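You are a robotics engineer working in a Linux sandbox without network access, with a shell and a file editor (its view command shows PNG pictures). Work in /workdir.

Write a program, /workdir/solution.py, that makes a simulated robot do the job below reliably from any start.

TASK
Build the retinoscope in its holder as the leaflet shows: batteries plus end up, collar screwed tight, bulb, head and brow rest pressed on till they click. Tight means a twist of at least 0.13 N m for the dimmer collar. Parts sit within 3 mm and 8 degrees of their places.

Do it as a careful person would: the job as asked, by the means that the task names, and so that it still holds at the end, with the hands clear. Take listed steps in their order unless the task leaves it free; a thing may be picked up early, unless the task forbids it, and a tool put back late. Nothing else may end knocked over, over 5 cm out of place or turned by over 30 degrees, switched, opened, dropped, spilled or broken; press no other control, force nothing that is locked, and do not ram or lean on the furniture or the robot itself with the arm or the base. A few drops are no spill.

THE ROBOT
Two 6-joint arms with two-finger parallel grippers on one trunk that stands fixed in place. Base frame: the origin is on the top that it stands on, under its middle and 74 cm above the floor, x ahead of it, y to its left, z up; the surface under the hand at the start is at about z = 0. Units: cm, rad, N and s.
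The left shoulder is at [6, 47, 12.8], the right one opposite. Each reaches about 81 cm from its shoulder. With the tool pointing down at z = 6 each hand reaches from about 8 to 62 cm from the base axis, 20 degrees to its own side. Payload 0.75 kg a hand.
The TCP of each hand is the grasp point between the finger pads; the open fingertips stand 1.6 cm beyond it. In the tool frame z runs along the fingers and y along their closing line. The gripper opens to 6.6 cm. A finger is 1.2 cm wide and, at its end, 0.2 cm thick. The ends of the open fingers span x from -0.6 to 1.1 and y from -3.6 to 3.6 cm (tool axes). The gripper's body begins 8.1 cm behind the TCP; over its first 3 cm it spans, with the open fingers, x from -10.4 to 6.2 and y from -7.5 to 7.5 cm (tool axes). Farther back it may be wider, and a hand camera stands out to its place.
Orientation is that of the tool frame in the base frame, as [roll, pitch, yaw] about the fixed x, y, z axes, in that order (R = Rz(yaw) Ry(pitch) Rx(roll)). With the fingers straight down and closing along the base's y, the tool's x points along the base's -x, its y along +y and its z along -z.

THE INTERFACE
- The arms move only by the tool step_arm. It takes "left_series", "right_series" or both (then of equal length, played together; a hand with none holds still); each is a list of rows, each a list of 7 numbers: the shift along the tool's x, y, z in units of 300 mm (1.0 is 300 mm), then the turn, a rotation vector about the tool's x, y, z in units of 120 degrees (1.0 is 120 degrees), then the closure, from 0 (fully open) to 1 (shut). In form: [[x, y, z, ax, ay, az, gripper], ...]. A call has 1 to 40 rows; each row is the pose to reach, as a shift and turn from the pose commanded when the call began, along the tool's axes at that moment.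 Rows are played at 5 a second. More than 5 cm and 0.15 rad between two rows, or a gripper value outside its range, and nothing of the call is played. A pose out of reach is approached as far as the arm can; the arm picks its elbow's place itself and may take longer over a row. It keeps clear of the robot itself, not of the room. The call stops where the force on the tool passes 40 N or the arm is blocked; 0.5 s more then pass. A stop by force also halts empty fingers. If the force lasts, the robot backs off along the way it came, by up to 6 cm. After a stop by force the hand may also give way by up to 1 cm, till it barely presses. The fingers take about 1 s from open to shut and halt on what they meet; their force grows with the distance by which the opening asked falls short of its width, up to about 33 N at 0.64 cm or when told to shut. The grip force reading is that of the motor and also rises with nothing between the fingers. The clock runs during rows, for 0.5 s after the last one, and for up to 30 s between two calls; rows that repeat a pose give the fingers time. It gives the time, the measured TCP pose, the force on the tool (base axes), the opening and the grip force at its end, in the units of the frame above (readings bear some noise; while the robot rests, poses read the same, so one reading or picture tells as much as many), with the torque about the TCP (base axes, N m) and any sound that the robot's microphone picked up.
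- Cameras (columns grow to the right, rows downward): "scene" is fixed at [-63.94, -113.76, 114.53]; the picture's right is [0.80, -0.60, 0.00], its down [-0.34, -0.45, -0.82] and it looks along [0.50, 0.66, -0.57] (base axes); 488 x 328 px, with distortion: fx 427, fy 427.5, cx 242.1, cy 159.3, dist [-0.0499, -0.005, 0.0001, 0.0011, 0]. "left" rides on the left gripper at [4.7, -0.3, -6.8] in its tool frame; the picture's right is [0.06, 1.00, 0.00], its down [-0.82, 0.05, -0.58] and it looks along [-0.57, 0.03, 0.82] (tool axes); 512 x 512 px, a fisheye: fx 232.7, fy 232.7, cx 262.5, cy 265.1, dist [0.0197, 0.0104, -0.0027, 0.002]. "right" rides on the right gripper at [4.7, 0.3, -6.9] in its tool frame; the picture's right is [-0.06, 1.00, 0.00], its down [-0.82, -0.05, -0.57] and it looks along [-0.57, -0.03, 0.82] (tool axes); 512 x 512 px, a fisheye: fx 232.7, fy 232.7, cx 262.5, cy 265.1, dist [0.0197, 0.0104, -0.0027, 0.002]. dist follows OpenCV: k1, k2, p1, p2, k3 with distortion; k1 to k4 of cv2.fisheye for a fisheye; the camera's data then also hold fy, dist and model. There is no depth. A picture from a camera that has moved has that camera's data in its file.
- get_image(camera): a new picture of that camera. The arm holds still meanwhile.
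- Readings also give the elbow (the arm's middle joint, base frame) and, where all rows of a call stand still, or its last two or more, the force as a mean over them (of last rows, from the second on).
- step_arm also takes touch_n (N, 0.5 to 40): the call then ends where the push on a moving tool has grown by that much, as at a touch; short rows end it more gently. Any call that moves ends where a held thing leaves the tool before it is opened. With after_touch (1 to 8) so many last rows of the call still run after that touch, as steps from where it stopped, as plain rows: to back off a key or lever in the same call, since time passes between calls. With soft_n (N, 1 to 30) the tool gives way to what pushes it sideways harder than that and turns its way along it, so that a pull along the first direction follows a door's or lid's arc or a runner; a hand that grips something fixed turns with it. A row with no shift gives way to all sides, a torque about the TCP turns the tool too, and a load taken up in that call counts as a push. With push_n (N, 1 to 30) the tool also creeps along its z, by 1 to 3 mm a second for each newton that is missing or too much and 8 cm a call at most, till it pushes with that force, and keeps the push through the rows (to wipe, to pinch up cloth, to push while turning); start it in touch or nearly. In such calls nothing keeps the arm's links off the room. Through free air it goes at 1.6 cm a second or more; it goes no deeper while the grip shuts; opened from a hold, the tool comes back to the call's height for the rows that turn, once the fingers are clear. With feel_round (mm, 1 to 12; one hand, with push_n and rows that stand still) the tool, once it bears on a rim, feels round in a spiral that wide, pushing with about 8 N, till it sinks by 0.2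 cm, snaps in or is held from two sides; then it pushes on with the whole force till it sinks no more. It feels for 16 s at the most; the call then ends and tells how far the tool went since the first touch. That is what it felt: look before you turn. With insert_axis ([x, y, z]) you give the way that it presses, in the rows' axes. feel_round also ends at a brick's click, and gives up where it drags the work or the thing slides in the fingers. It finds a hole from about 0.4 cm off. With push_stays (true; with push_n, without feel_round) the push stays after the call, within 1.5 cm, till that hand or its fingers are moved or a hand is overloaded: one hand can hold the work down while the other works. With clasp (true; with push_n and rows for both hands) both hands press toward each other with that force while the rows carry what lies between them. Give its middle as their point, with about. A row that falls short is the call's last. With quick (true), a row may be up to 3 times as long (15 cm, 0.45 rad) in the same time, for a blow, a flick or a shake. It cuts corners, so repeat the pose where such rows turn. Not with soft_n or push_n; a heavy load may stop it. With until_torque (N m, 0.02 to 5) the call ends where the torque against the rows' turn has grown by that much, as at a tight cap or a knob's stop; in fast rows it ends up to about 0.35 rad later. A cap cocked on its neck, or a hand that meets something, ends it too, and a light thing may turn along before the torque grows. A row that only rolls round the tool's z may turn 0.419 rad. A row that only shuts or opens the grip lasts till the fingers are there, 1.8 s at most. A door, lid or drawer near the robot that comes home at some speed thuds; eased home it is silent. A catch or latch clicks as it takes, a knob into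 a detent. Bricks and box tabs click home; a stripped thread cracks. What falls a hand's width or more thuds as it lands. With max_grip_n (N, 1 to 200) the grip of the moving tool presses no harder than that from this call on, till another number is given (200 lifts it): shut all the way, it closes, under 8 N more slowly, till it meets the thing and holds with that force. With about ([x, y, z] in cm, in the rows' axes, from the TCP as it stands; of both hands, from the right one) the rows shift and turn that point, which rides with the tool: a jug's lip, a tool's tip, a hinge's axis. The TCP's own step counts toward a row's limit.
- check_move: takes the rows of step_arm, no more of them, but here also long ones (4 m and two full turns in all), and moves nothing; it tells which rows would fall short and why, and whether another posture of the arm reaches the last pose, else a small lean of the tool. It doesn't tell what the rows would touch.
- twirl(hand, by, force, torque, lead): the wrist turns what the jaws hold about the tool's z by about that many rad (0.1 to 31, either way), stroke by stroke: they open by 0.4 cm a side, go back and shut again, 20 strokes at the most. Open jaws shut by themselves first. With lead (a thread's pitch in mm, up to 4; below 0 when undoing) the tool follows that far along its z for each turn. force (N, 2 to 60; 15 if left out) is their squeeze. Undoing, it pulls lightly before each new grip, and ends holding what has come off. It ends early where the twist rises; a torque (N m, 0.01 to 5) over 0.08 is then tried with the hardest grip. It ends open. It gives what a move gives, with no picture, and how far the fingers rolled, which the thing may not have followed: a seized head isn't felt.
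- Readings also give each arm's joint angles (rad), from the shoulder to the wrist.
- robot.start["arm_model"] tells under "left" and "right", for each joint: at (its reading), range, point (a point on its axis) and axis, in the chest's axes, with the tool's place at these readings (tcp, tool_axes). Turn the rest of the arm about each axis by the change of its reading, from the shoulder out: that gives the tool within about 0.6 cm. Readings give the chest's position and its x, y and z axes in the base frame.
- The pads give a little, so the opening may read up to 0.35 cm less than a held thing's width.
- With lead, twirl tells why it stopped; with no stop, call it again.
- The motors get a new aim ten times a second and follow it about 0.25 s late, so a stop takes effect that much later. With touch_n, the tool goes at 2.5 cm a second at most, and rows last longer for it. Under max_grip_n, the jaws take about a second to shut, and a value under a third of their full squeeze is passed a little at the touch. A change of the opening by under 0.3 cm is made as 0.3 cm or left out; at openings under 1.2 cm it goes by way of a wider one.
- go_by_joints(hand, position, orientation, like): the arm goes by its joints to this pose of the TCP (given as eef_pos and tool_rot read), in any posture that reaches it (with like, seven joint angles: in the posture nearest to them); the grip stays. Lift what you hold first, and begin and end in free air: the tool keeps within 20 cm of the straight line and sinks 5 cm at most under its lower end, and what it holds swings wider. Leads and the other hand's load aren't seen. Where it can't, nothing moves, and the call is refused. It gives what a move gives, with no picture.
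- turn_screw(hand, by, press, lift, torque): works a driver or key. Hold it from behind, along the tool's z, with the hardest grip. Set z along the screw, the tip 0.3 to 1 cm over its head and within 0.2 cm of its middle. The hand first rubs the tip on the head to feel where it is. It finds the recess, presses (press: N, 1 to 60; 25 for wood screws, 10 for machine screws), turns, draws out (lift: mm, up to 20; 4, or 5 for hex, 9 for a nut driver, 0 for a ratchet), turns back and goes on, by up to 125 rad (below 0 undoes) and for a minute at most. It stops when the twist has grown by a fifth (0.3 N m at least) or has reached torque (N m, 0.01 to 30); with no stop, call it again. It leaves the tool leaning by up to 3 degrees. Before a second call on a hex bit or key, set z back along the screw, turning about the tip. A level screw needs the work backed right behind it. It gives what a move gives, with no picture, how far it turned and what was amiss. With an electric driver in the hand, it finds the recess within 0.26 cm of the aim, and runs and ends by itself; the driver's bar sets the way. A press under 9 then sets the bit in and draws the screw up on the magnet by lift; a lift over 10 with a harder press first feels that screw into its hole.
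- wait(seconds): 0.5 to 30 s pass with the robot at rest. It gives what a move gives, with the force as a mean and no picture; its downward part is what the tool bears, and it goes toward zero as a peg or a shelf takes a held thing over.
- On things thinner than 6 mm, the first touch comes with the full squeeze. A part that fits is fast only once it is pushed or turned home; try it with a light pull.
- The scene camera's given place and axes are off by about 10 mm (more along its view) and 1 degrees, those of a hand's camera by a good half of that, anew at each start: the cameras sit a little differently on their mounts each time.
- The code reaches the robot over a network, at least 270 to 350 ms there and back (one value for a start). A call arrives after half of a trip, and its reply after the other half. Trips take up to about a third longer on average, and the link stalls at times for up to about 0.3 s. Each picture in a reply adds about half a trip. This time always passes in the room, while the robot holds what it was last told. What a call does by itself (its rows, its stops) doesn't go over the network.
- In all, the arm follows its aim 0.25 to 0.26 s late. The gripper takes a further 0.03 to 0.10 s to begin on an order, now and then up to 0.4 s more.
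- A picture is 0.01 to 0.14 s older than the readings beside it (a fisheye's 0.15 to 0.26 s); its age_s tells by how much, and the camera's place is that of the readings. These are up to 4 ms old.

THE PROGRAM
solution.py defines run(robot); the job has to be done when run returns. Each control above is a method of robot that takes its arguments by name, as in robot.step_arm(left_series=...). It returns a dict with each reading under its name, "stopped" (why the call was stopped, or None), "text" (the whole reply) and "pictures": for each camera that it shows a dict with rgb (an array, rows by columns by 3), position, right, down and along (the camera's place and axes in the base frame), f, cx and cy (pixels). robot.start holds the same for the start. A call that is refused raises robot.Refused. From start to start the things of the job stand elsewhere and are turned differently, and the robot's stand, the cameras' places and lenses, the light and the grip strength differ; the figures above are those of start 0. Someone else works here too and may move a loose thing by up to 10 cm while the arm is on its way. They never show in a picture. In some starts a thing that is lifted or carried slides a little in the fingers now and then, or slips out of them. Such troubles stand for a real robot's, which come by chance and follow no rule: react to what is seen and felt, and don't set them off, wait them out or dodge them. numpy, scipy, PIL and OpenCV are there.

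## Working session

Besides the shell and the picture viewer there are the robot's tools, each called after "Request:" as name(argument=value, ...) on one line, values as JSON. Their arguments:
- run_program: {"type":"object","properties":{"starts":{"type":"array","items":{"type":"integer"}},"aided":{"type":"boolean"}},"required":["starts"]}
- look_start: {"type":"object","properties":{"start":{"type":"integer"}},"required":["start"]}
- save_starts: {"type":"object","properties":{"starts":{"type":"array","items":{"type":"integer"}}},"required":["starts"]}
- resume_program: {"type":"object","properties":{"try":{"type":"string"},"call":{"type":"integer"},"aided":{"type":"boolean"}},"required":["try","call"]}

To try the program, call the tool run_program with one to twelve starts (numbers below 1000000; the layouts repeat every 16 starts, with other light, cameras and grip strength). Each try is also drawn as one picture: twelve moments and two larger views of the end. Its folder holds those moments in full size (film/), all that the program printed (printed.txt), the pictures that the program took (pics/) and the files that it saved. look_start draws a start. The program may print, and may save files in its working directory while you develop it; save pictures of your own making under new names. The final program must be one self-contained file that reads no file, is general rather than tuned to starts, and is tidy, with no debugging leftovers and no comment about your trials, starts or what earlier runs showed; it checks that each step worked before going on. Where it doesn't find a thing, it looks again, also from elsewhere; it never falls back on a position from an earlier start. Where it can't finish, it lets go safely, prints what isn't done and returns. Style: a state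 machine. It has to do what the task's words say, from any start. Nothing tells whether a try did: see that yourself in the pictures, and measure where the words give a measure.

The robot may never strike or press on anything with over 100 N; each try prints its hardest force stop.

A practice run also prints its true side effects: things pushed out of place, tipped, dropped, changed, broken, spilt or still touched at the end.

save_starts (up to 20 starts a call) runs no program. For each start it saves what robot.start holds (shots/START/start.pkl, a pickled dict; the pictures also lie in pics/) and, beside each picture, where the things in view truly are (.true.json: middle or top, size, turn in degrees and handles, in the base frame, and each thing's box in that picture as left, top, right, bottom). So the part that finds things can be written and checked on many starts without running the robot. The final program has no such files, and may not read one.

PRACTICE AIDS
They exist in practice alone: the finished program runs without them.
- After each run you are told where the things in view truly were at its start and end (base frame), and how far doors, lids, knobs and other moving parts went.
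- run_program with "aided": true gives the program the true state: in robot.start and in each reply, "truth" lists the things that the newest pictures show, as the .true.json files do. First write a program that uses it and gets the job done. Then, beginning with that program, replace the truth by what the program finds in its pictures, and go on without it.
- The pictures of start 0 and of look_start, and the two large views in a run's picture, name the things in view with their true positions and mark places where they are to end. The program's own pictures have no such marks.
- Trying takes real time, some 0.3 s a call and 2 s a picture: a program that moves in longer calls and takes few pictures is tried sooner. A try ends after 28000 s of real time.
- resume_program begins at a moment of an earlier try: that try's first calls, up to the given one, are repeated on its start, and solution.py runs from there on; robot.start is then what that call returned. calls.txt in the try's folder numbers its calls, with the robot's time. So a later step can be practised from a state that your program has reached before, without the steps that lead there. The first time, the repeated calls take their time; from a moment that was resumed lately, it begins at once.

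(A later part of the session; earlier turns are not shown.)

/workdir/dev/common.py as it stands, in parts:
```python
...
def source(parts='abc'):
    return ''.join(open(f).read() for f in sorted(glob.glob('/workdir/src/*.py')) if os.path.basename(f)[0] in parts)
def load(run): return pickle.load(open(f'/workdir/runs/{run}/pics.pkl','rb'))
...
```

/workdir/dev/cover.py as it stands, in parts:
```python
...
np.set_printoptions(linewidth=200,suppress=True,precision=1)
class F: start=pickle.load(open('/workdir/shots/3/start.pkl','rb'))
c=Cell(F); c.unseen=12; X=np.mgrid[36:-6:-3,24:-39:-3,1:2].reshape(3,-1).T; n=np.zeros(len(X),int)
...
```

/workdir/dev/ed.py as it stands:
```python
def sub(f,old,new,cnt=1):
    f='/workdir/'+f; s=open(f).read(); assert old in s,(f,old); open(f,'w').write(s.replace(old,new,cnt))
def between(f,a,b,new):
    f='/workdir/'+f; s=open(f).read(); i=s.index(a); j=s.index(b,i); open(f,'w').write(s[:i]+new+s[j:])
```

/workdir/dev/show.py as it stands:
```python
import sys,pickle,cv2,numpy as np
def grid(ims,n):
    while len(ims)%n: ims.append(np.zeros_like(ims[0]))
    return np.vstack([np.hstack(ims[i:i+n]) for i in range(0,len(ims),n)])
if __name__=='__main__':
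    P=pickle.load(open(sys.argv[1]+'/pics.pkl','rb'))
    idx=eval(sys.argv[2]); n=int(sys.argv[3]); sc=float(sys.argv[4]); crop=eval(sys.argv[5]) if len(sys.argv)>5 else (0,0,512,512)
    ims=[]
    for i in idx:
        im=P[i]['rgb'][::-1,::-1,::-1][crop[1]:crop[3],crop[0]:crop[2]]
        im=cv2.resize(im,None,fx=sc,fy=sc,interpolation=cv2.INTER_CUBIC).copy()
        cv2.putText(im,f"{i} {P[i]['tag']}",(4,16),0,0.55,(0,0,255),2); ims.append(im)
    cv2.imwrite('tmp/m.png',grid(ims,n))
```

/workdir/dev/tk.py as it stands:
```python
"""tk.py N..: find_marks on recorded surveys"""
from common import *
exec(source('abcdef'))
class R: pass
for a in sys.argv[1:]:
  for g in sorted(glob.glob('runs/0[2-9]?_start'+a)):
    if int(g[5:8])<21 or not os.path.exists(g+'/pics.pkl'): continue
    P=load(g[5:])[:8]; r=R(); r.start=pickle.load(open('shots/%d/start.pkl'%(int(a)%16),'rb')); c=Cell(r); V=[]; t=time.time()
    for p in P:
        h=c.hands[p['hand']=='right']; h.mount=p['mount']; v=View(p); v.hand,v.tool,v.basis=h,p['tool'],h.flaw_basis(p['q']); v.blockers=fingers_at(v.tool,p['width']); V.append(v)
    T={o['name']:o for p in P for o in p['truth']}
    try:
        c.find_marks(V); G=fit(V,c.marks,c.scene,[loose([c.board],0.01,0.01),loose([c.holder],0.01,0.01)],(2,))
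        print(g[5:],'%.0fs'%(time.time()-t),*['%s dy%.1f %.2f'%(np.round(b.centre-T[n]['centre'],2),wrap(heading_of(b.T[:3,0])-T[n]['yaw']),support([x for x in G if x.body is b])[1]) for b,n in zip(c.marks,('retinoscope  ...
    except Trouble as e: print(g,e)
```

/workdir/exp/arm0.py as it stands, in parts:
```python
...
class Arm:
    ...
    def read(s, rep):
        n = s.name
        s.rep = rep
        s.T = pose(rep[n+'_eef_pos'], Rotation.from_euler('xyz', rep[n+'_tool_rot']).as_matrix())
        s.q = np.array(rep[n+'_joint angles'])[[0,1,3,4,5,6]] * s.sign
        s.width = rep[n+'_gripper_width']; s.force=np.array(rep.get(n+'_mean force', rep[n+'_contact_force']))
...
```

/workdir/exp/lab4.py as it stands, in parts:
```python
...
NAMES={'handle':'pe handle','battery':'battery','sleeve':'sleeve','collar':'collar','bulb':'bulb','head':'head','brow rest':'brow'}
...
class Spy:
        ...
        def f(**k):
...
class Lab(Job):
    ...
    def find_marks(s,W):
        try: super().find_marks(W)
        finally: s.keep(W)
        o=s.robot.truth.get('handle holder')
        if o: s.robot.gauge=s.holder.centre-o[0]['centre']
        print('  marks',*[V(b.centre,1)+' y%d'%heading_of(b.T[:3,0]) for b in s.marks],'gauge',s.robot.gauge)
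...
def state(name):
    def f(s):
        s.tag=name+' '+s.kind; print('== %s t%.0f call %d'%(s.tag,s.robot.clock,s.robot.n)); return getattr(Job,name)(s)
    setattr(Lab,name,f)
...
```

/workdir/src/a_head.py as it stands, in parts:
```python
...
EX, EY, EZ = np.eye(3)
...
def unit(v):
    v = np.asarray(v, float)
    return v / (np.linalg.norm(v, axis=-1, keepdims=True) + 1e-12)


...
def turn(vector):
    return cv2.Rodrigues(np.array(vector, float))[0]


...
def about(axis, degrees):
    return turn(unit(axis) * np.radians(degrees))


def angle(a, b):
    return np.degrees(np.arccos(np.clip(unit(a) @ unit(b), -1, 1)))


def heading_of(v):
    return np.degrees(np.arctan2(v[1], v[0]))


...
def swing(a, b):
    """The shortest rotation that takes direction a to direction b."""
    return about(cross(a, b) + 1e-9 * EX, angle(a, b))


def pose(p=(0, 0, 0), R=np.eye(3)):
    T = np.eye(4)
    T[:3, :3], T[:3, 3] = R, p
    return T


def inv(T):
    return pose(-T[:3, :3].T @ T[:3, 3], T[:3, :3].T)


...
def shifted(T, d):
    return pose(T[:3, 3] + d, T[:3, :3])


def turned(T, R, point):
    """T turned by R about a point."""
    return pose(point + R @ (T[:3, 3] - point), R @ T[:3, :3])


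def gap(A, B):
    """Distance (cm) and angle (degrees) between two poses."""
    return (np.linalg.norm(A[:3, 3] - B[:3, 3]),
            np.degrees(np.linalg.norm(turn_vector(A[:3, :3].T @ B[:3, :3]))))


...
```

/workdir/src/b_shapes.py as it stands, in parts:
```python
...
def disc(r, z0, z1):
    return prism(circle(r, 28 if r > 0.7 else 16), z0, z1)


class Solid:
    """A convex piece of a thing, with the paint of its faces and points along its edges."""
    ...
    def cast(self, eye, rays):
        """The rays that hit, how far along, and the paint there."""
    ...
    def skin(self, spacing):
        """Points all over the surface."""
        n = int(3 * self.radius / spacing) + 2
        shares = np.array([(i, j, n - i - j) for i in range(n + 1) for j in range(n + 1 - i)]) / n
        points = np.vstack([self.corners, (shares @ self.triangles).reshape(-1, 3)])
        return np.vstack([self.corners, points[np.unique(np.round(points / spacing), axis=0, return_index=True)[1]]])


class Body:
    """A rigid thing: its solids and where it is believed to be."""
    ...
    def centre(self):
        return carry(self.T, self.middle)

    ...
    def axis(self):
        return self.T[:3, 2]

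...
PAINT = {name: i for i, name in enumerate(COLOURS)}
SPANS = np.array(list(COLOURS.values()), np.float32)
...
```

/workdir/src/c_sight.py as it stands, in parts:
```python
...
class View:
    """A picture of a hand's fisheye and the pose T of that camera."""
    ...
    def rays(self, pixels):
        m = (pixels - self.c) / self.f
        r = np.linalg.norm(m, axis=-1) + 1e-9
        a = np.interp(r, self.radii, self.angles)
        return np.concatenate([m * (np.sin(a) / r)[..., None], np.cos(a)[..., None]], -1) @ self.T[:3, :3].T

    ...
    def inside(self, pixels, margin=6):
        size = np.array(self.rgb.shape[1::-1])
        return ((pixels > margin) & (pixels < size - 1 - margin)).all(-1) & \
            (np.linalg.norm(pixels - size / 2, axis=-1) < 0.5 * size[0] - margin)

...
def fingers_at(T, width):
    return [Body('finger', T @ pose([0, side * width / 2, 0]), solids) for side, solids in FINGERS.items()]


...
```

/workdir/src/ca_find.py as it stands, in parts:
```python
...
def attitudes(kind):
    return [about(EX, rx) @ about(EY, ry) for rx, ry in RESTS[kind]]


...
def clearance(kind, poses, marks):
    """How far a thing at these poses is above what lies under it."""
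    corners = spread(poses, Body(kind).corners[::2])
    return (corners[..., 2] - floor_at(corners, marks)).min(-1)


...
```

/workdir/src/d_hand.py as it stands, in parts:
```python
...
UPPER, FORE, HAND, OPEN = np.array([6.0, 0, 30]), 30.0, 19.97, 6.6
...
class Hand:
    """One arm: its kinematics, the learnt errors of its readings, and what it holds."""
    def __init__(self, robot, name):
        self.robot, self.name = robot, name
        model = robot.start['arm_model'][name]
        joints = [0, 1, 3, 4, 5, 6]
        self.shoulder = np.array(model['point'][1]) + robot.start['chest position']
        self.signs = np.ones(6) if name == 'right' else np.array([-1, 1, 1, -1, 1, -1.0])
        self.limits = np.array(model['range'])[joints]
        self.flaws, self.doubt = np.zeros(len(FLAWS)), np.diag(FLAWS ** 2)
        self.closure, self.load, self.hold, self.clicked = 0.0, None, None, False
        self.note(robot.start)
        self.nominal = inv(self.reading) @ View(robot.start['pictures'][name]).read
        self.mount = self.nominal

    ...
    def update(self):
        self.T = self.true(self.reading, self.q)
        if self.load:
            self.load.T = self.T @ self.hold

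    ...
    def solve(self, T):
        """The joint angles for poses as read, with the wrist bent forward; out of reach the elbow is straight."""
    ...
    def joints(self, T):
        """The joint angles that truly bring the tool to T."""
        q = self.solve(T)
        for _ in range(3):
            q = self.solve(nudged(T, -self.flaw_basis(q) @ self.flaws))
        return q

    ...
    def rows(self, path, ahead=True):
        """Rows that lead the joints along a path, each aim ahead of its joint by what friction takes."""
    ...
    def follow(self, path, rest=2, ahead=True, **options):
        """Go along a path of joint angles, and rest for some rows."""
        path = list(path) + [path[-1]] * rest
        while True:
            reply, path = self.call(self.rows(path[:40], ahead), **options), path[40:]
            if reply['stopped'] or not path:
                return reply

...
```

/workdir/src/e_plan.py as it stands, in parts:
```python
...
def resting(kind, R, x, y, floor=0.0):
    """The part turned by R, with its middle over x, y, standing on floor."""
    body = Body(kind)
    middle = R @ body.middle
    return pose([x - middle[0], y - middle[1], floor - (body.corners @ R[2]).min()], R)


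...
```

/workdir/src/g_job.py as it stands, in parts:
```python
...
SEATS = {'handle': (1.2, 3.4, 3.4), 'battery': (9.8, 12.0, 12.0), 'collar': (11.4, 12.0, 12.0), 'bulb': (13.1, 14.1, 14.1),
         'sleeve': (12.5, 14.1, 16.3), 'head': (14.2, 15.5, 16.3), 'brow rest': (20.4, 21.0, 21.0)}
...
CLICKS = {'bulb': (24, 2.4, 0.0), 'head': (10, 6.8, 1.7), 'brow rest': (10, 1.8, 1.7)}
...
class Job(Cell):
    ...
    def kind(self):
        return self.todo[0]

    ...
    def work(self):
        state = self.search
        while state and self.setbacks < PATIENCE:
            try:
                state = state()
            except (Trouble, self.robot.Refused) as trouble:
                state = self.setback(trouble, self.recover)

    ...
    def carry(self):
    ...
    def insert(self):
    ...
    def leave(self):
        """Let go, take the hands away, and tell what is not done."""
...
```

Request:
run_program(starts=[3,6,14,2,5,0], aided=true)

```text
start 3: the program ran to its end; ended at 137 s after 54 calls; force stops 0; side effects: scope handle is still touched; picture: runs/026_start3/film.png
truly, at the start (base frame, cm): handle holder middle [15.2, 1.3, 1.7], turned -160.0 degrees; retinoscope handle middle [18.5, -13.0, 6.2], turned -90.0 degrees; battery middle [5.6, -19.3, 3.3], turned 145.0 degrees; battery middle [12.6, -25.1, 3.3], turned -50.0 degrees; focusing sleeve middle [12.5, -19.1, 2.3], turned 90.0 degrees; dimmer collar middle [18.5, -19.0, 2.3], turned -90.0 degrees; retinoscope bulb middle [10.6, -15.7, 1.4], turned -134.0 degrees; retinoscope head middle [18.6, -25.0, 4.2], turned -90.0 degrees; brow rest middle [6.6, -24.6, 1.8], turned -90.0 degrees; retinoscope leaflet middle [54.1, -5.3, 13.3], turned -86.0 degrees;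 retinoscope board middle [12.5, -19.1, 1.4], turned -90.0 degrees
truly, at the end (base frame, cm): handle holder middle [15.2, 1.3, 1.7], turned -160.0 degrees; retinoscope handle middle [15.4, 1.2, 8.7], turned 80.0 degrees; battery middle [5.6, -19.3, 3.3], turned 145.0 degrees; battery middle [12.6, -25.1, 3.3], turned -50.0 degrees; focusing sleeve middle [12.5, -19.1, 2.3], turned 90.0 degrees; dimmer collar middle [18.5, -19.0, 2.3], turned -90.0 degrees; retinoscope bulb middle [10.6, -15.7, 1.4], turned -134.0 degrees; brow rest middle [6.6, -24.6, 1.8], turned -90.0 degrees; retinoscope board middle [12.5, -19.1, 1.4], turned -90.0 degrees; retinoscope leaflet middle [54.1, -5.3, 13.3], turned -86.0 degrees

start 6: the program ran to its end; ended at 130 s after 50 calls; force stops 0; side effects: scope handle is still touched; picture: runs/026_start6/film.png
truly, at the start (base frame, cm): handle holder middle [21.4, 11.2, 1.7], turned -103.0 degrees; retinoscope handle middle [30.1, -6.8, 1.6], turned 84.0 degrees; battery middle [11.3, -14.2, 3.3], turned -177.0 degrees; battery middle [14.2, -20.7, 3.3], turned -50.0 degrees; focusing sleeve middle [14.2, -8.7, 2.3], turned -90.0 degrees; dimmer collar middle [20.2, -14.7, 2.3], turned -90.0 degrees; retinoscope bulb middle [5.3, -11.9, 1.4], turned 48.0 degrees; retinoscope head middle [20.2, -20.7, 4.2], turned -90.0 degrees; brow rest middle [8.2, -20.2, 1.8], turned -90.0 degrees; retinoscope leaflet middle [52.3, 6.7, 13.3], turned -105.0 degrees; retinoscope board middle [14.2, -14.7, 1.4], turned -90.0 degrees
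truly, at the end (base frame, cm): handle holder middle [21.4, 11.2, 1.7], turned -103.0 degrees; retinoscope handle middle [21.7, 11.1, 8.8], turned 131.0 degrees; battery middle [11.3, -14.2, 3.3], turned -177.0 degrees; battery middle [14.2, -20.7, 3.3], turned -50.0 degrees; focusing sleeve middle [14.2, -8.7, 2.3], turned -90.0 degrees; dimmer collar middle [20.2, -14.7, 2.3], turned -90.0 degrees; retinoscope bulb middle [5.3, -11.9, 1.4], turned 48.0 degrees; retinoscope head middle [20.2, -20.7, 4.2], turned -90.0 degrees; brow rest middle [8.2, -20.2, 1.8], turned -90.0 degrees; retinoscope board middle [14.2, -14.7, 1.4], turned -90.0 degrees; orange t-shirt middle [30.2, 48.7, 2.8], its own corners (two of the hem, then the upper outer ends) [[23.9, 50.5, 0.2], [26.8, 41.8, 0.2], [29.8, 39.1, 0.1], [25.8, 56.9, 0.1]], the middle of its top edge [40.2, 46.6, 0.2], 20% lying open; retinoscope leaflet middle [52.3, 6.7, 13.3], turned -105.0 degrees

start 14: the program ran to its end; ended at 147 s after 64 calls; force stops 0; side effects: scope handle is still touched; scope handle does not stay where it was left; picture: runs/026_start14/film.png
truly, at the start (base frame, cm): handle holder middle [21.9, 7.7, 1.7], turned 95.0 degrees; retinoscope handle middle [19.9, -7.8, 6.2], turned -88.0 degrees; battery middle [14.1, -14.0, 3.3], turned -88.0 degrees; battery middle [9.3, -10.8, 3.3], turned 138.0 degrees; focusing sleeve middle [13.9, -8.0, 2.3], turned -88.0 degrees; dimmer collar middle [21.5, -13.3, 2.3], turned -92.0 degrees; retinoscope bulb middle [-0.4, -15.2, 0.6], turned 165.0 degrees; retinoscope head middle [20.3, -19.8, 4.2], turned -88.0 degrees; brow rest middle [8.3, -19.7, 1.8], turned -88.0 degrees; orange t-shirt middle [30.2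, 48.7, 2.8], its own corners (two of the hem, then the upper outer ends) [[23.9, 50.5, 0.2], [26.7, 41.8, 0.2], [29.8, 39.1, 0.1], [25.8, 56.9, 0.1]], the middle of its top edge [40.1, 46.6, 0.2], 20% lying open
truly, at the end (base frame, cm): handle holder middle [21.9, 7.7, 1.7], turned 95.0 degrees; retinoscope handle middle [21.9, 8.0, 8.5], turned -86.0 degrees; battery middle [14.1, -14.0, 3.3], turned -88.0 degrees; battery middle [9.3, -10.8, 3.3], turned 138.0 degrees; focusing sleeve middle [13.9, -8.0, 2.3], turned -88.0 degrees; dimmer collar middle [21.5, -13.3, 2.3], turned -92.0 degrees; retinoscope bulb middle [-0.4, -15.2, 0.6], turned 165.0 degrees; retinoscope head middle [20.3, -19.8, 4.2], turned -88.0 degrees; brow rest middle [8.3, -19.7, 1.8], turned -88.0 degrees; retinoscope board middle [14.1, -14.0, 1.4], turned -88.0 degrees; orange t-shirt middle [30.2, 48.7, 2.8], its own corners (two of the hem, then the upper outer ends) [[23.9, 50.5, 0.2], [26.7, 41.8, 0.2], [29.8, 39.1, 0.1], [25.8, 56.9, 0.1]], the middle of its top edge [40.1, 46.6, 0.2], 20% lying open; retinoscope leaflet middle [54.2, 2.7, 13.3], turned -87.0 degrees

start 2: the program ran to its end; ended at 136 s after 54 calls; force stops 0; side effects: scope handle is still touched; picture: runs/026_start2/film.png
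truly, at the start (base frame, cm): handle holder middle [20.8, 8.4, 1.7], turned 75.0 degrees; retinoscope handle middle [19.8, -10.2, 6.2], turned -93.0 degrees; battery middle [7.7, -15.1, 3.3], turned 25.0 degrees; battery middle [13.3, -21.9, 3.3], turned -53.0 degrees; focusing sleeve middle [14.0, -12.2, 2.3], turned 133.0 degrees; dimmer collar middle [19.5, -16.2, 2.3], turned -93.0 degrees; retinoscope bulb middle [7.8, -9.6, 2.5], turned -93.0 degrees; retinoscope head middle [19.6, -24.4, 2.0], turned 108.0 degrees; brow rest middle [6.7, -23.5, 1.5], turned -1.0 degrees; orange t-shirt middle [30.2, 48.7, 2.8], its own corners (two of the hem, then the upper outer ends) [[23.9, 50.5, 0.2], [26.7, 41.8, 0.2], [29.8, 39.1, 0.1], [25.8, 56.9, 0.1]], the middle of its top edge [40.1, 46.6, 0.2], 20% lying open
truly, at the end (base frame, cm): handle holder middle [20.8, 8.4, 1.7], turned 75.0 degrees; retinoscope handle middle [20.9, 8.5, 8.7], turned -46.0 degrees; battery middle [7.7, -15.1, 3.3], turned 25.0 degrees; battery middle [13.3, -21.9, 3.3], turned -53.0 degrees; focusing sleeve middle [14.0, -12.2, 2.3], turned 133.0 degrees; dimmer collar middle [19.5, -16.2, 2.3], turned -93.0 degrees; retinoscope bulb middle [7.8, -9.6, 2.5], turned -93.0 degrees; retinoscope head middle [19.6, -24.4, 2.0], turned 108.0 degrees; brow rest middle [6.7, -23.5, 1.5], turned -1.0 degrees; retinoscope board middle [13.6, -15.9, 1.4], turned -93.0 degrees; orange t-shirt middle [30.2, 48.7, 2.8], its own corners (two of the hem, then the upper outer ends) [[23.9, 50.5, 0.2], [26.7, 41.8, 0.2], [29.8, 39.1, 0.1], [25.8, 56.9, 0.1]], the middle of its top edge [40.1, 46.6, 0.2], 20% lying open; retinoscope leaflet middle [55.3, 1.8, 13.3], turned -90.0 degrees

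start 5: the program ran to its end; ended at 134 s after 59 calls; force stops 0; side effects: scope handle is still touched; scope handle does not stay where it was left; picture: runs/026_start5/film.png
truly, at the start (base frame, cm): handle holder middle [19.0, 6.8, 1.7], turned 119.0 degrees; retinoscope handle middle [20.2, -8.7, 6.2], turned -90.0 degrees; battery middle [14.2, -14.7, 3.3], turned -90.0 degrees; battery middle [7.5, -13.9, 3.3], turned 73.0 degrees; focusing sleeve middle [14.2, -8.7, 2.3], turned -90.0 degrees; dimmer collar middle [20.2, -14.7, 2.3], turned -90.0 degrees; retinoscope bulb middle [9.4, -9.8, 1.4], turned 105.0 degrees; retinoscope head middle [3.8, -21.9, 1.8], turned -48.0 degrees; brow rest middle [14.5, -21.3, 1.7], turned 13.0 degrees; retinoscope leaflet middle [52.2, -3.5, 13.3], turned -108.0 degrees; retinoscope board middle [14.2, -14.7, 1.4], turned -90.0 degrees
truly, at the end (base frame, cm): handle holder middle [19.0, 6.8, 1.7], turned 119.0 degrees; retinoscope handle middle [19.3, 7.1, 9.4], turned -60.0 degrees; battery middle [14.2, -14.7, 3.3], turned -90.0 degrees; battery middle [7.5, -13.9, 3.3], turned 73.0 degrees; focusing sleeve middle [14.2, -8.7, 2.3], turned -90.0 degrees; dimmer collar middle [20.2, -14.7, 2.3], turned -90.0 degrees; retinoscope bulb middle [9.4, -9.8, 1.4], turned 105.0 degrees; retinoscope head middle [3.8, -21.9, 1.8], turned -48.0 degrees; brow rest middle [14.5, -21.3, 1.7], turned 13.0 degrees; retinoscope board middle [14.2, -14.7, 1.4], turned -90.0 degrees; orange t-shirt middle [30.2, 48.7, 2.8], its own corners (two of the hem, then the upper outer ends) [[23.9, 50.5, 0.2], [26.8, 41.8, 0.2], [29.8, 39.1, 0.1], [25.8, 56.9, 0.1]], the middle of its top edge [40.2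, 46.6, 0.2], 20% lying open; retinoscope leaflet middle [52.2, -3.5, 13.3], turned -108.0 degrees

start 0: the program ran to its end; ended at 136 s after 58 calls; force stops 0; side effects: scope handle is still touched; picture: runs/026_start0/film.png
truly, at the start (base frame, cm): handle holder middle [18.4, 5.3, 1.7], turned 9.0 degrees; retinoscope handle middle [23.5, -0.1, 2.7], turned -25.0 degrees; battery middle [14.2, -14.7, 3.3], turned -90.0 degrees; battery middle [19.8, -15.7, 3.3], turned -172.0 degrees; focusing sleeve middle [1.9, -12.9, 1.3], turned 97.0 degrees; dimmer collar middle [19.7, -23.9, 2.3], turned -102.0 degrees; retinoscope bulb middle [18.4, -19.3, 1.4], turned 88.0 degrees; retinoscope head middle [9.6, -13.0, 2.0], turned -168.0 degrees; brow rest middle [7.1, -18.2, 1.5], turned 14.0 degrees; orange t-shirt middle [30.2, 48.7, 2.8], its own corners (two of the hem, then the upper outer ends) [[23.9, 50.5, 0.2], [26.7, 41.8, 0.2], [29.8, 39.1, 0.1], [25.8, 56.9, 0.1]], the middle of its top edge [40.1, 46.6, 0.2], 20% lying open; retinoscope board middle [14.2, -14.7, 1.4], turned -90.0 degrees; retinoscope leaflet middle [51.5, -7.3, 13.3], turned -85.0 degrees
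truly, at the end (base frame, cm): handle holder middle [18.4, 5.3, 1.7], turned 9.0 degrees; retinoscope handle middle [18.4, 5.2, 8.2], turned -68.0 degrees; battery middle [14.2, -14.7, 3.3], turned -90.0 degrees; battery middle [19.8, -15.7, 3.3], turned -172.0 degrees; focusing sleeve middle [1.9, -12.9, 1.3], turned 97.0 degrees; dimmer collar middle [19.7, -23.9, 2.3], turned -102.0 degrees; retinoscope head middle [9.6, -13.0, 2.0], turned -168.0 degrees; brow rest middle [7.1, -18.2, 1.5], turned 14.0 degrees; retinoscope board middle [14.2, -14.7, 1.4], turned -90.0 degrees; orange t-shirt middle [30.2, 48.7, 2.8], its own corners (two of the hem, then the upper outer ends) [[23.9, 50.5, 0.2], [26.7, 41.8, 0.2], [29.8, 39.1, 0.1], [25.8, 56.9, 0.1]], the middle of its top edge [40.1, 46.6, 0.2], 20% lying open; retinoscope leaflet middle [51.5, -7.3, 13.3], turned -85.0 degrees
```

```bash
cd /workdir; sed 's/ *$//' runs/026_start3/printed.txt | tail -22 | cut -c1-200
```

```text
  File "solution.py", line 2119, in run
    try: s.work(); s.leave(); print('END t%.0f'%s.robot.clock)
         ~~~~~~^^
  File "solution.py", line 1639, in work
    state = state()
  File "solution.py", line 2100, in f
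    s.tag=name+' '+s.kind; print('== %s t%.0f call %d'%(s.tag,s.robot.clock,s.robot.n)); return getattr(Job,name)(s)
                                                                                                ~~~~~~~~~~~~~~~~~^^^
  File "solution.py", line 1745, in insert
    hand.wiggle(at_height(rim, radius * about(EZ, 137 * k) @ EX), hand.hold[:3, 3], 4 if self.kind == 'brow rest' else 9)
    ~~~~~~~~~~~^^^^^^^^^^^^^^^^^^^^^^^^^^^^^^^^^^^^^^^^^^^^^^^^^^^^^^^^^^^^^^^^^^^^^^^^^^^^^^^^^^^^^^^^^^^^^^^^^^^^^^^^^^
  File "solution.py", line 2106, in f
    r=base(h,*a,**k); t=text(h,*a,**k)
  File "solution.py", line 1089, in wiggle
    self.follow(map(self.joints, path), rest=1, ahead=False, push_n=2, insert_axis=(-self.T[2, :3]).tolist())
    ~~~~~~~~~~~^^^^^^^^^^^^^^^^^^^^^^^^^^^^^^^^^^^^^^^^^^^^^^^^^^^^^^^^^^^^^^^^^^^^^^^^^^^^^^^^^^^^^^^^^^^^^^
  File "solution.py", line 1035, in follow
    path = list(path) + [path[-1]] * rest
                         ~~~~^^^^
TypeError: 'map' object is not subscriptable
```

```bash
cd /workdir; export OMP_NUM_THREADS=1 OPENBLAS_NUM_THREADS=1
python3 - <<'E'
import sys; sys.path.insert(0,'dev')
from ed import *
sub('src/d_hand.py',"self.follow(map(self.joints, path), rest=1","self.follow([self.joints(P) for P in path], rest=1")
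import pickle
s=pickle.load(open('shots/3/start.pkl','rb')); print([k for k in s if k!='pictures']); print({k:v for k,v in s['pictures']['left'].items() if k!='rgb'})
E
cat > dev/fake.py <<'E'
"""fake.py N [fault=kind@state..]: crude offline stand-in robot, to catch crashes in the state machine"""
from common import *
import copy
exec(source('abcdefg')+open('/workdir/exp/lab4.py').read())
mid=SPANS.mean(2); mid[PAINT['table']]=0; mid[PAINT['room']]=[0.3,0.1,-0.1]; mid[PAINT['chrome'],0]=-0.4
RGB=np.exp(np.c_[mid[:,1],0*mid[:,0],mid[:,2]]); RGB=np.clip(RGB/RGB.mean(1,keepdims=True)*162*np.exp(mid[:,:1])-12,0,255)
class Fake:
    class Refused(Exception): pass
    def __init__(s,n,faults):
        s.start=pickle.load(open('/workdir/shots/%d/start.pkl'%n,'rb')); s.state={k:v for k,v in s.start.items() if k.startswith(('left','right'))}
        s.B=[Body(k,T) for k,T in pickle.load(open('/workdir/tmp/lay%d.pkl'%n,'rb'))]; s.holder=s.B[1]; s.faults=faults; s.clock=0; s.inside=[]; s.strokes=0; s.rng=np.random.default_rng(n)
        s.H={h:Hand(s,h) for h in('left','right')}
        for h in s.H.values(): h.T=h.reading; h.push=0
    def fault(s,name,b):
        k=name+':'+b.kind.split()[0]
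        if k in s.faults: s.faults.remove(k); print('      FAULT',k); return True
    def truth(s):
        N=dict(NAMES,holder='handle holder',board='board'); return [dict(name=N[b.kind],centre=b.centre.round(2).tolist(),yaw=heading_of(b.T[:3,0]),tilt=angle(b.axis,EZ)) for b in s.B]
    def fall(s,b,away=0):
        if not away and np.linalg.norm(b.T[:2,3]-s.holder.T[:2,3])<0.5 and b.axis[2]>0.9:
            z=SEATS[b.kind][0]
            if b.kind=='battery': z=6.7 if any(x.kind=='battery' for x in s.inside) else 1.7; s.inside.append(b)
            if b.kind in CLICKS and not getattr(b,'snapped',0): z+=0.15
            if s.fault('jam',b): z=SEATS[b.kind][1]-0.1; b in s.inside and s.inside.remove(b)
            b.T=pose([*s.holder.T[:2,3],z],swing(b.axis,EZ)@b.T[:3,:3]); return
        if away:
            R=about(EZ,s.rng.uniform(0,360))@attitudes(b.kind)[1]; b.T=resting(b.kind,R,28+s.rng.uniform(-2,2),s.rng.uniform(-14,-4)); return
        b.T=shifted(b.T,-clearance(b.kind,b.T,s.B[:2])*EZ)
    def step_arm(s,**k):
        name='left' if 'left_series' in k else 'right'; h=s.H[name]; rows=np.array(k[name+'_series']); assert 1<=len(rows)<=40 and np.isfinite(rows).all()
        P=[pose()]+[pose(r[:3]*30,turn(r[3:6]*np.radians(120))) for r in rows]; stopped=heard=None; mz=0
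        for A,B in zip(P,P[1:]):
            d,a=gap(A,B); roll=abs(rows[:,:5]).max()<1e-9
            if d>5 or np.radians(a)>(0.419 if roll else 0.15): raise s.Refused('row too long %.1f %.1f'%(d,a))
        T=h.T@P[-1]; s.clock+=0.8+len(rows)/5; load=h.load; top=s.job.part if s.job.tag.startswith('press') else load
        if 'until_torque' in k:
            s.strokes+=1
            if s.strokes>2: stopped='torque'; T=h.T
        elif roll and s.strokes>2 and h.load: mz=0.3
        stack=top and np.linalg.norm(T[:2,3]-s.holder.T[:2,3])<4 and 'push_home' in [f.name for f in traceback.extract_stack()]
        if stack:
            h.push+=1; T=h.T; b=[b for b in s.B if b.kind==top.kind][0]
            if h.push*4>(20 if top.kind=='bulb' else 28) and not getattr(b,'snapped',0) and 'bear' in [f.name for f in traceback.extract_stack()]:
                heard='snap'; b.snapped=1; b.T=pose([*s.holder.T[:2,3],SEATS[b.kind][0]],b.T[:3,:3])
                if load: h.hold=inv(T)@b.T
        else: h.push=0
        if load and s.job.tag.startswith('insert') and not stack:
            z=(T@h.hold)[2,3]-0.8*('push_n' in k); home,rim,_=SEATS[load.kind]
            if z<rim and not hasattr(load,'block'): load.block=40 if s.fault('block',load) else 2
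            load.block=getattr(load,'block',0)-('push_n' in k) if hasattr(load,'block') else 2
            T=shifted(T,(max(z,rim if load.block>0 else home+0.15*(load.kind in CLICKS))-(T@h.hold)[2,3])*EZ)
        h.T=T; want=(1-rows[-1,6])*OPEN
        if load:
            load.T=T@h.hold
            if want>h.width+0.2: h.load=None; h.width=want; s.job.tag.startswith(('screw','press')) or s.fall(load)
            elif s.job.tag.startswith('carry') and len(rows)>4:
                if s.fault('drop',load): h.load=None; h.width=0; s.fall(load,1)
                elif s.fault('slide',load): h.hold=shifted(turned(h.hold,about(EY,14),[0.33,0,0.8]),0.3*EZ); load.T=T@h.hold
        else:
            h.width=want
            for b in s.B[2:]:
                X=carry(inv(T)@b.T,np.vstack([so.skin(0.2) for so in b.solids])) if want<0.1 and np.linalg.norm(b.centre-T[:3,3])<7 and b not in s.inside else np.zeros((0,3))
                X=X[(abs(X[:,0]-0.33)<0.55+0.25*(1.6-X[:,2]))&(X[:,2]<1.55)&(X[:,2]>-1)&(abs(X[:,1])<3.2)]
                if len(X) and np.ptp(X[:,1])-0.12>h.width:
                    h.width=np.ptp(X[:,1])-0.12; h.load=b; h.hold=inv(T)@b.T
            if h.load and s.job.tag.startswith(('screw','press')): h.load=Body(h.load.kind,h.load.T)
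            for b in s.B[2:]:
                if b.T[2,3]<6 and np.linalg.norm(b.centre-T[:3,3])<16 and b is not h.load and s.fault('move',b):
                    c=b.centre; b.T=shifted(turned(b.T,about(EZ,70),c),[28-c[0],-18-c[1],0]); s.fall(b)
        q=np.zeros(7); q[[0,1,3,4,5,6]]=h.solve(T)*h.signs
        s.state.update({name+'_'+a:b for a,b in dict(eef_pos=T[:3,3],tool_rot=Rotation.from_matrix(T[:3,:3]).as_euler('xyz'),gripper_width=h.width,ft_torque=[0,0,mz],contact_force=[0,0,min(4*h.push,38)*0.99*(stack and 'bear' in [f.name for f in traceback.extract_stack()] or 0)]).items()}); s.state[name+'_joint angles']=q
        return dict(s.state,stopped=stopped,heard=heard,text=str(stopped or heard or ''),clock=s.clock)
    def get_image(s,camera):
        h=s.H[camera]; C=h.T@h.nominal; p=dict(s.start['pictures'][camera],position=C[:3,3],right=C[:3,0],down=C[:3,1],along=C[:3,2]); v=View(p)
        B=[b for b in s.B if b not in s.inside]+[f for g in s.H.values() for f in fingers_at(g.T,g.width)]
        if len(s.inside)==2: B.append(Body('top',pose(s.holder.T[:3,3]),[Solid(disc(1.25,12.006,12.02),'white')]))
        _,paint,_=v.cast(v.rays(np.mgrid[:512,:512].T*1.).reshape(-1,3),B)
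        p['rgb']=np.clip(cv2.GaussianBlur(RGB[paint].reshape(512,512,3)**2.2,(0,0),0.8)**(1/2.2)+s.rng.normal(0,1.5,(512,512,3)),0,255).astype(np.uint8)
        return dict(pictures={camera:p},truth=s.truth(),text='')
r=Fake(int(sys.argv[1])%16,sys.argv[2:]); r.job=job=Lab(Spy(r)); job.robot.pics=type('L',(list,),{'append':lambda s,x:list.append(s,0)})()
job.work(); job.leave(); print('END',r.faults)
E
(timeout 550 python3 dev/fake.py 3 > tmp/f1.txt 2>&1 & timeout 550 python3 dev/fake.py 2 block:handle drop:collar slide:sleeve move:head jam:battery > tmp/f2.txt 2>&1; wait); for f in tmp/f1.txt tmp/f2.txt; do grep -E "^==|SETBACK|FAULT|END|done|built" $f | sed 's/ t[0-9]* call.*//; s/== //' | tr '\n' ';' | cut -c1-2500; echo; tail -5 $f | cut -c1-200; done
```

```text
['stopped', 'text', 'clock', 'left_eef_pos', 'left_tool_rot', 'left_contact_force', 'left_ft_torque', 'left_gripper_width', 'left_grip_force', 'left_joint angles', 'left_elbow', 'right_eef_pos', 'right_tool_rot', 'right_contact_force', 'right_ft_torque', 'right_gripper_width', 'right_grip_force', 'right_joint angles', 'right_elbow', 'chest position', 'chest axes', 'arm_model']
{'position': array([24.13, -0.32, 28.21]), 'right': array([-0.0549,  0.9984,  0.0161]), 'down': array([0.8216, 0.036 , 0.569 ]), 'along': array([ 0.5674,  0.0444, -0.8222]), 'f': 232.7, 'cx': 262.5, 'cy': 265.1, 'fy': 232.7, 'dist': array([ 0.0197,  0.0104, -0.0027,  0.002 ]), 'model': 'fisheye', 'age_s': 0.198}
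search handle;locate handle;pick handle;carry handle;insert handle;check handle;locate battery;pick battery;carry battery;insert battery;check battery;locate battery;pick battery;carry battery;insert battery;check battery;!! SETBACK battery: the handle is not full;search battery;!! SETBACK battery: not seen on the table;check battery;!! SETBACK battery: the handle is not full;search battery;!! SETBACK battery: not seen on the table;check battery;!! SETBACK battery: the handle is not full;search battery;!! SETBACK battery: not seen on the table;check battery;!! SETBACK battery: the handle is not full;search battery;!! SETBACK battery: not seen on the table;check battery;!! SETBACK battery: the handle is not full;search battery;!! SETBACK battery: not seen on the table;check battery;!! SETBACK battery: the handle is not full;search battery;!! SETBACK battery: not seen on the table;check battery;!! SETBACK battery: the handle is not full;search battery;!! SETBACK battery: not seen on the table;Not done: battery, collar, bulb, sleeve, head, brow rest;END [];

  #98 r arm 0.01/0.0 marks [0.47 0.53] w6.60
  parts sleeve [12.5 -19.1 2.3] t0 0.51 | head [18.6 -25.0 4.2] t0 0.67 | collar [18.5 -19.0 2.3] t0 0.39 | bulb [10.6 -15.7 1.4] t90 0.58 | brow rest [6.6 -24.6 1.7] t0 0.62 |
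!! SETBACK battery: not seen on the table
Not done: battery, collar, bulb, sleeve, head, brow rest
END []
search handle;locate handle;pick handle;      FAULT move:head;carry handle;insert handle;check handle;locate battery;pick battery;carry battery;insert battery;      FAULT jam:battery;check battery;!! SETBACK battery: not in its place;pick battery;carry battery;insert battery;check battery;locate battery;!! SETBACK battery: another part has been moved;search battery;locate battery;pick battery;carry battery;insert battery;check battery;!! SETBACK battery: the handle is not full;search battery;!! SETBACK battery: not seen on the table;check battery;!! SETBACK battery: the handle is not full;search battery;!! SETBACK battery: not seen on the table;check battery;!! SETBACK battery: the handle is not full;search battery;!! SETBACK battery: not seen on the table;check battery;!! SETBACK battery: the handle is not full;search battery;!! SETBACK battery: not seen on the table;check battery;!! SETBACK battery: the handle is not full;search battery;!! SETBACK battery: not seen on the table;check battery;!! SETBACK battery: the handle is not full;search battery;!! SETBACK battery: not seen on the table;check battery;!! SETBACK battery: the handle is not full;Not done: battery, collar, bulb, sleeve, head, brow rest;END ['block:handle', 'drop:collar', 'slide:sleeve'];

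  sticks out -0.68
  battery light [8 8] False
!! SETBACK battery: the handle is not full
Not done: battery, collar, bulb, sleeve, head, brow rest
END ['block:handle', 'drop:collar', 'slide:sleeve']
```

```bash
cd /workdir; grep -n -m1 -B42 "not full" tmp/f1.txt | cut -c1-170
```

```text
58-  #21 r arm 0.00/0.0 marks [0.63 0.66] w2.49
59-     mv 0.00/0.0 sup 27 0.63 battery [15.2 1.1 12.3] y-160 t0 /y-15 t0 err [-0.00 -0.01 0.01]
60-     mv 0.01/0.1 sup 28 0.57 handle [15.2 1.3 6.6] y-100 t0 /y-169 t0 err [0.00 -0.01 0.00]
61-     height 9.80 rise -0.00
62-== check battery t189 call 98
63-  #22 r arm 0.00/0.0 marks [0.48 0.59] w6.60
64-  #23 r arm 0.03/0.0 marks [0.48 0.59] w6.60
65-  sticks out -0.72
66-  battery light [8 8] False
67-== locate battery t199 call 103
68-  #24 r arm 0.01/0.0 marks [0.52 0.72] w6.60
69-  #25 r arm 0.01/0.0 marks [0.49 0.66] w6.60
70-  found 0.58 0.70 battery [12.6 -25.1 3.3] y70 t0 /y-49 t0 err [-0.00 0.02 -0.00]
71-== pick battery t211 call 107
72-  leg r 85/0->-25/0 w2.6 c0.1 final
73-  #26 r arm 0.01/0.0 marks [0.53 0.63] w3.90
74-     mv 0.01/0.0 sup 24 0.53 battery [12.6 -25.1 3.3] y70 t0 /y-49 t0 err [-0.00 0.03 -0.00]
75-     approach [-0.00 0.00 -0.00] 0.0
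76-     glide [-0.00 0.00 -0.00] 0.0 F[0 0 0]
77-== carry battery t231 call 119
78-  #27 r arm 0.01/0.0 marks [0.55 0.63] w2.49
79-     mv 0.01/0.1 sup 46 0.71 battery [12.7 -24.6 8.3] y70 t2 /y-49 t1 err [-0.01 0.03 0.01]
80-  #28 r arm 0.02/0.0 marks [0.55 0.66] w2.49
81-     mv 0.02/0.1 sup 40 0.62 battery [15.2 1.4 16.4] y-40 t0 /y-160 t0 err [-0.00 0.02 -0.01]
82-     mv 0.02/0.1 sup 26 0.57 handle [15.2 1.3 6.6] y-100 t0 /y-169 t0 err [-0.01 0.01 0.02]
83-     height 13.89 rise 0.01
84-== insert battery t237 call 122
85-     approach [-0.00 0.00 0.00] 0.0
86-     glide [0.00 0.00 0.67] 0.0 F[0 0 0]
87-     wiggle [0.00 0.00 11.99] F0 w2.49
88-     wiggle [-0.00 -0.00 11.19] F0 w2.49
89-     wiggle [-0.00 -0.00 10.39] F0 w2.49
90-     glide [0.00 0.00 0.17] 0.0 F[0 0 0]
91-  #29 r arm 0.01/0.0 marks [0.59 0.67] w2.49
92-     mv 0.01/0.0 sup 27 0.63 battery [15.2 1.2 12.3] y-40 t0 /y-160 t0 err [-0.01 0.02 -0.00]
93-     mv 0.02/0.2 sup 28 0.53 handle [15.2 1.3 6.6] y-100 t0 /y-169 t0 err [-0.01 0.01 0.02]
94-     height 9.78 rise 0.01
95-== check battery t266 call 137
96-  #30 r arm 0.01/0.0 marks [0.50 0.58] w6.60
97-  #31 r arm 0.01/0.0 marks [0.48 0.59] w6.60
98-  sticks out -0.73
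99-  battery light [8 8] False
100:!! SETBACK battery: the handle is not full
```

```bash
cd /workdir; export OMP_NUM_THREADS=1 OPENBLAS_NUM_THREADS=1; python3 - <<'E'
import sys; sys.path.insert(0,'dev')
from common import *
exec(source('abc'))
S=Solid(disc(1.25,12.006,12.02),'white'); b=Body('top',pose([15,1,0]),[S]); h=Body('handle',pose([15,1,1.2]))
st=pickle.load(open('shots/3/start.pkl','rb')); v=View(st['pictures']['left']); 
print(v.cast(unit(np.array([[15,1,11.7]])-v.centre),[h,b]), b.centre,b.radius)
print(pickle.load(open('tmp/lay3.pkl','rb'))[1])
E
grep -c . tmp/f1.txt; grep -n "light" tmp/f1.txt | head
```

```text
(array([18.54584986]), array([10]), array([1])) [15.     1.    12.013] 1.2552648434135059
('holder', array([[-9.39678419e-01,  3.42059160e-01,  1.66293358e-05,
         1.51981467e+01],
       [-3.42059159e-01, -9.39678419e-01,  3.80637099e-05,
         1.28614841e+00],
       [ 2.86462685e-05,  3.00794301e-05,  9.99999999e-01,
        -4.97988894e-02],
       [ 0.00000000e+00,  0.00000000e+00,  0.00000000e+00,
         1.00000000e+00]]))
214
66:  battery light [8 8] False
99:  battery light [8 8] False
116:  battery light [8 8] False
133:  battery light [8 9] False
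150:  battery light [8 9] False
167:  battery light [8 8] False
183:  battery light [8 8] False
200:  battery light [8 8] False
```

```bash
cd /workdir; export OMP_NUM_THREADS=1 OPENBLAS_NUM_THREADS=1; grep -h -B1 "light" runs/024_start*/printed.txt | cut -c1-120
sed -i "s/Body('top',pose(s.holder.T\[:3,3\])/Body('top',pose(s.holder.T[:3,3]*[1,1,0])/" dev/fake.py
cat > dev/ff.sh <<'E'
#!/bin/bash
export OMP_NUM_THREADS=1 OPENBLAS_NUM_THREADS=1
(timeout 570 python3 -u dev/fake.py $1 > tmp/f1.txt 2>&1 & timeout 570 python3 -u dev/fake.py $2 > tmp/f2.txt 2>&1; wait)
for f in tmp/f1.txt tmp/f2.txt; do grep -E "^==|SETBACK|FAULT|END|done|built" $f | sed -E 's/^== ([a-z_]*) ([a-z]{2}).*/\1.\2/; s/ *FAULT/F/; s/!! SETBACK [a-z ]*:/!!/' | tr '\n' ' ' | cut -c1-2000; echo; grep -A30 Traceback $f | tail -7 | cut -c1-200; done
E
bash dev/ff.sh 3 "2 block:handle block:bulb drop:collar slide:sleeve"
```

```text
  mounted 0.19 z7.70 aside 0.04 battery [20.4 8.8 10.2] y159 t1 /y150 t0 err [-0.00 0.07 6.02]
  battery light [12 16] False
--
  mounted 0.15 z7.66 aside 0.15 battery [21.1 11.2 10.2] y-87 t1 /y91 t0 err [0.17 -0.12 5.98]
  battery light [19 14] False
search.ha locate.ha pick.ha carry.ha insert.ha check.ha locate.ba pick.ba carry.ba insert.ba check.ba locate.ba pick.ba carry.ba insert.ba check.ba locate.co pick.co carry.co insert.co check.co screw.co locate.bu pick.bu carry.bu set_down.bu locate.bu pick.bu carry.bu insert.bu check.bu locate.sl pick.sl carry.sl insert.sl check.sl locate.he pick.he carry.he insert.he check.he press.he check.he locate.br pick.br carry.br insert.br check.br press.br check.br The retinoscope is built. END [] 

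search.ha locate.ha pick.ha carry.ha insert.ha check.ha locate.ba pick.ba carry.ba insert.ba check.ba locate.ba pick.ba carry.ba insert.ba check.ba locate.co pick.co carry.co F drop:collar !! not held as it should be recover.co search.co locate.co pick.co carry.co set_down.co locate.co pick.co carry.co insert.co check.co screw.co locate.bu pick.bu carry.bu insert.bu check.bu locate.sl pick.sl carry.sl F slide:sleeve insert.sl check.sl locate.he pick.he carry.he set_down.he locate.he pick.he carry.he insert.he check.he press.he check.he locate.br pick.br carry.br set_down.br locate.br pick.br carry.br insert.br check.br press.br check.br The retinoscope is built. END ['block:handle', 'block:bulb'] 
```

```bash
cd /workdir
cat src/*.py exp/lab4.py > solution.py; python3 -c "import solution"
```

```text
(no output)
```

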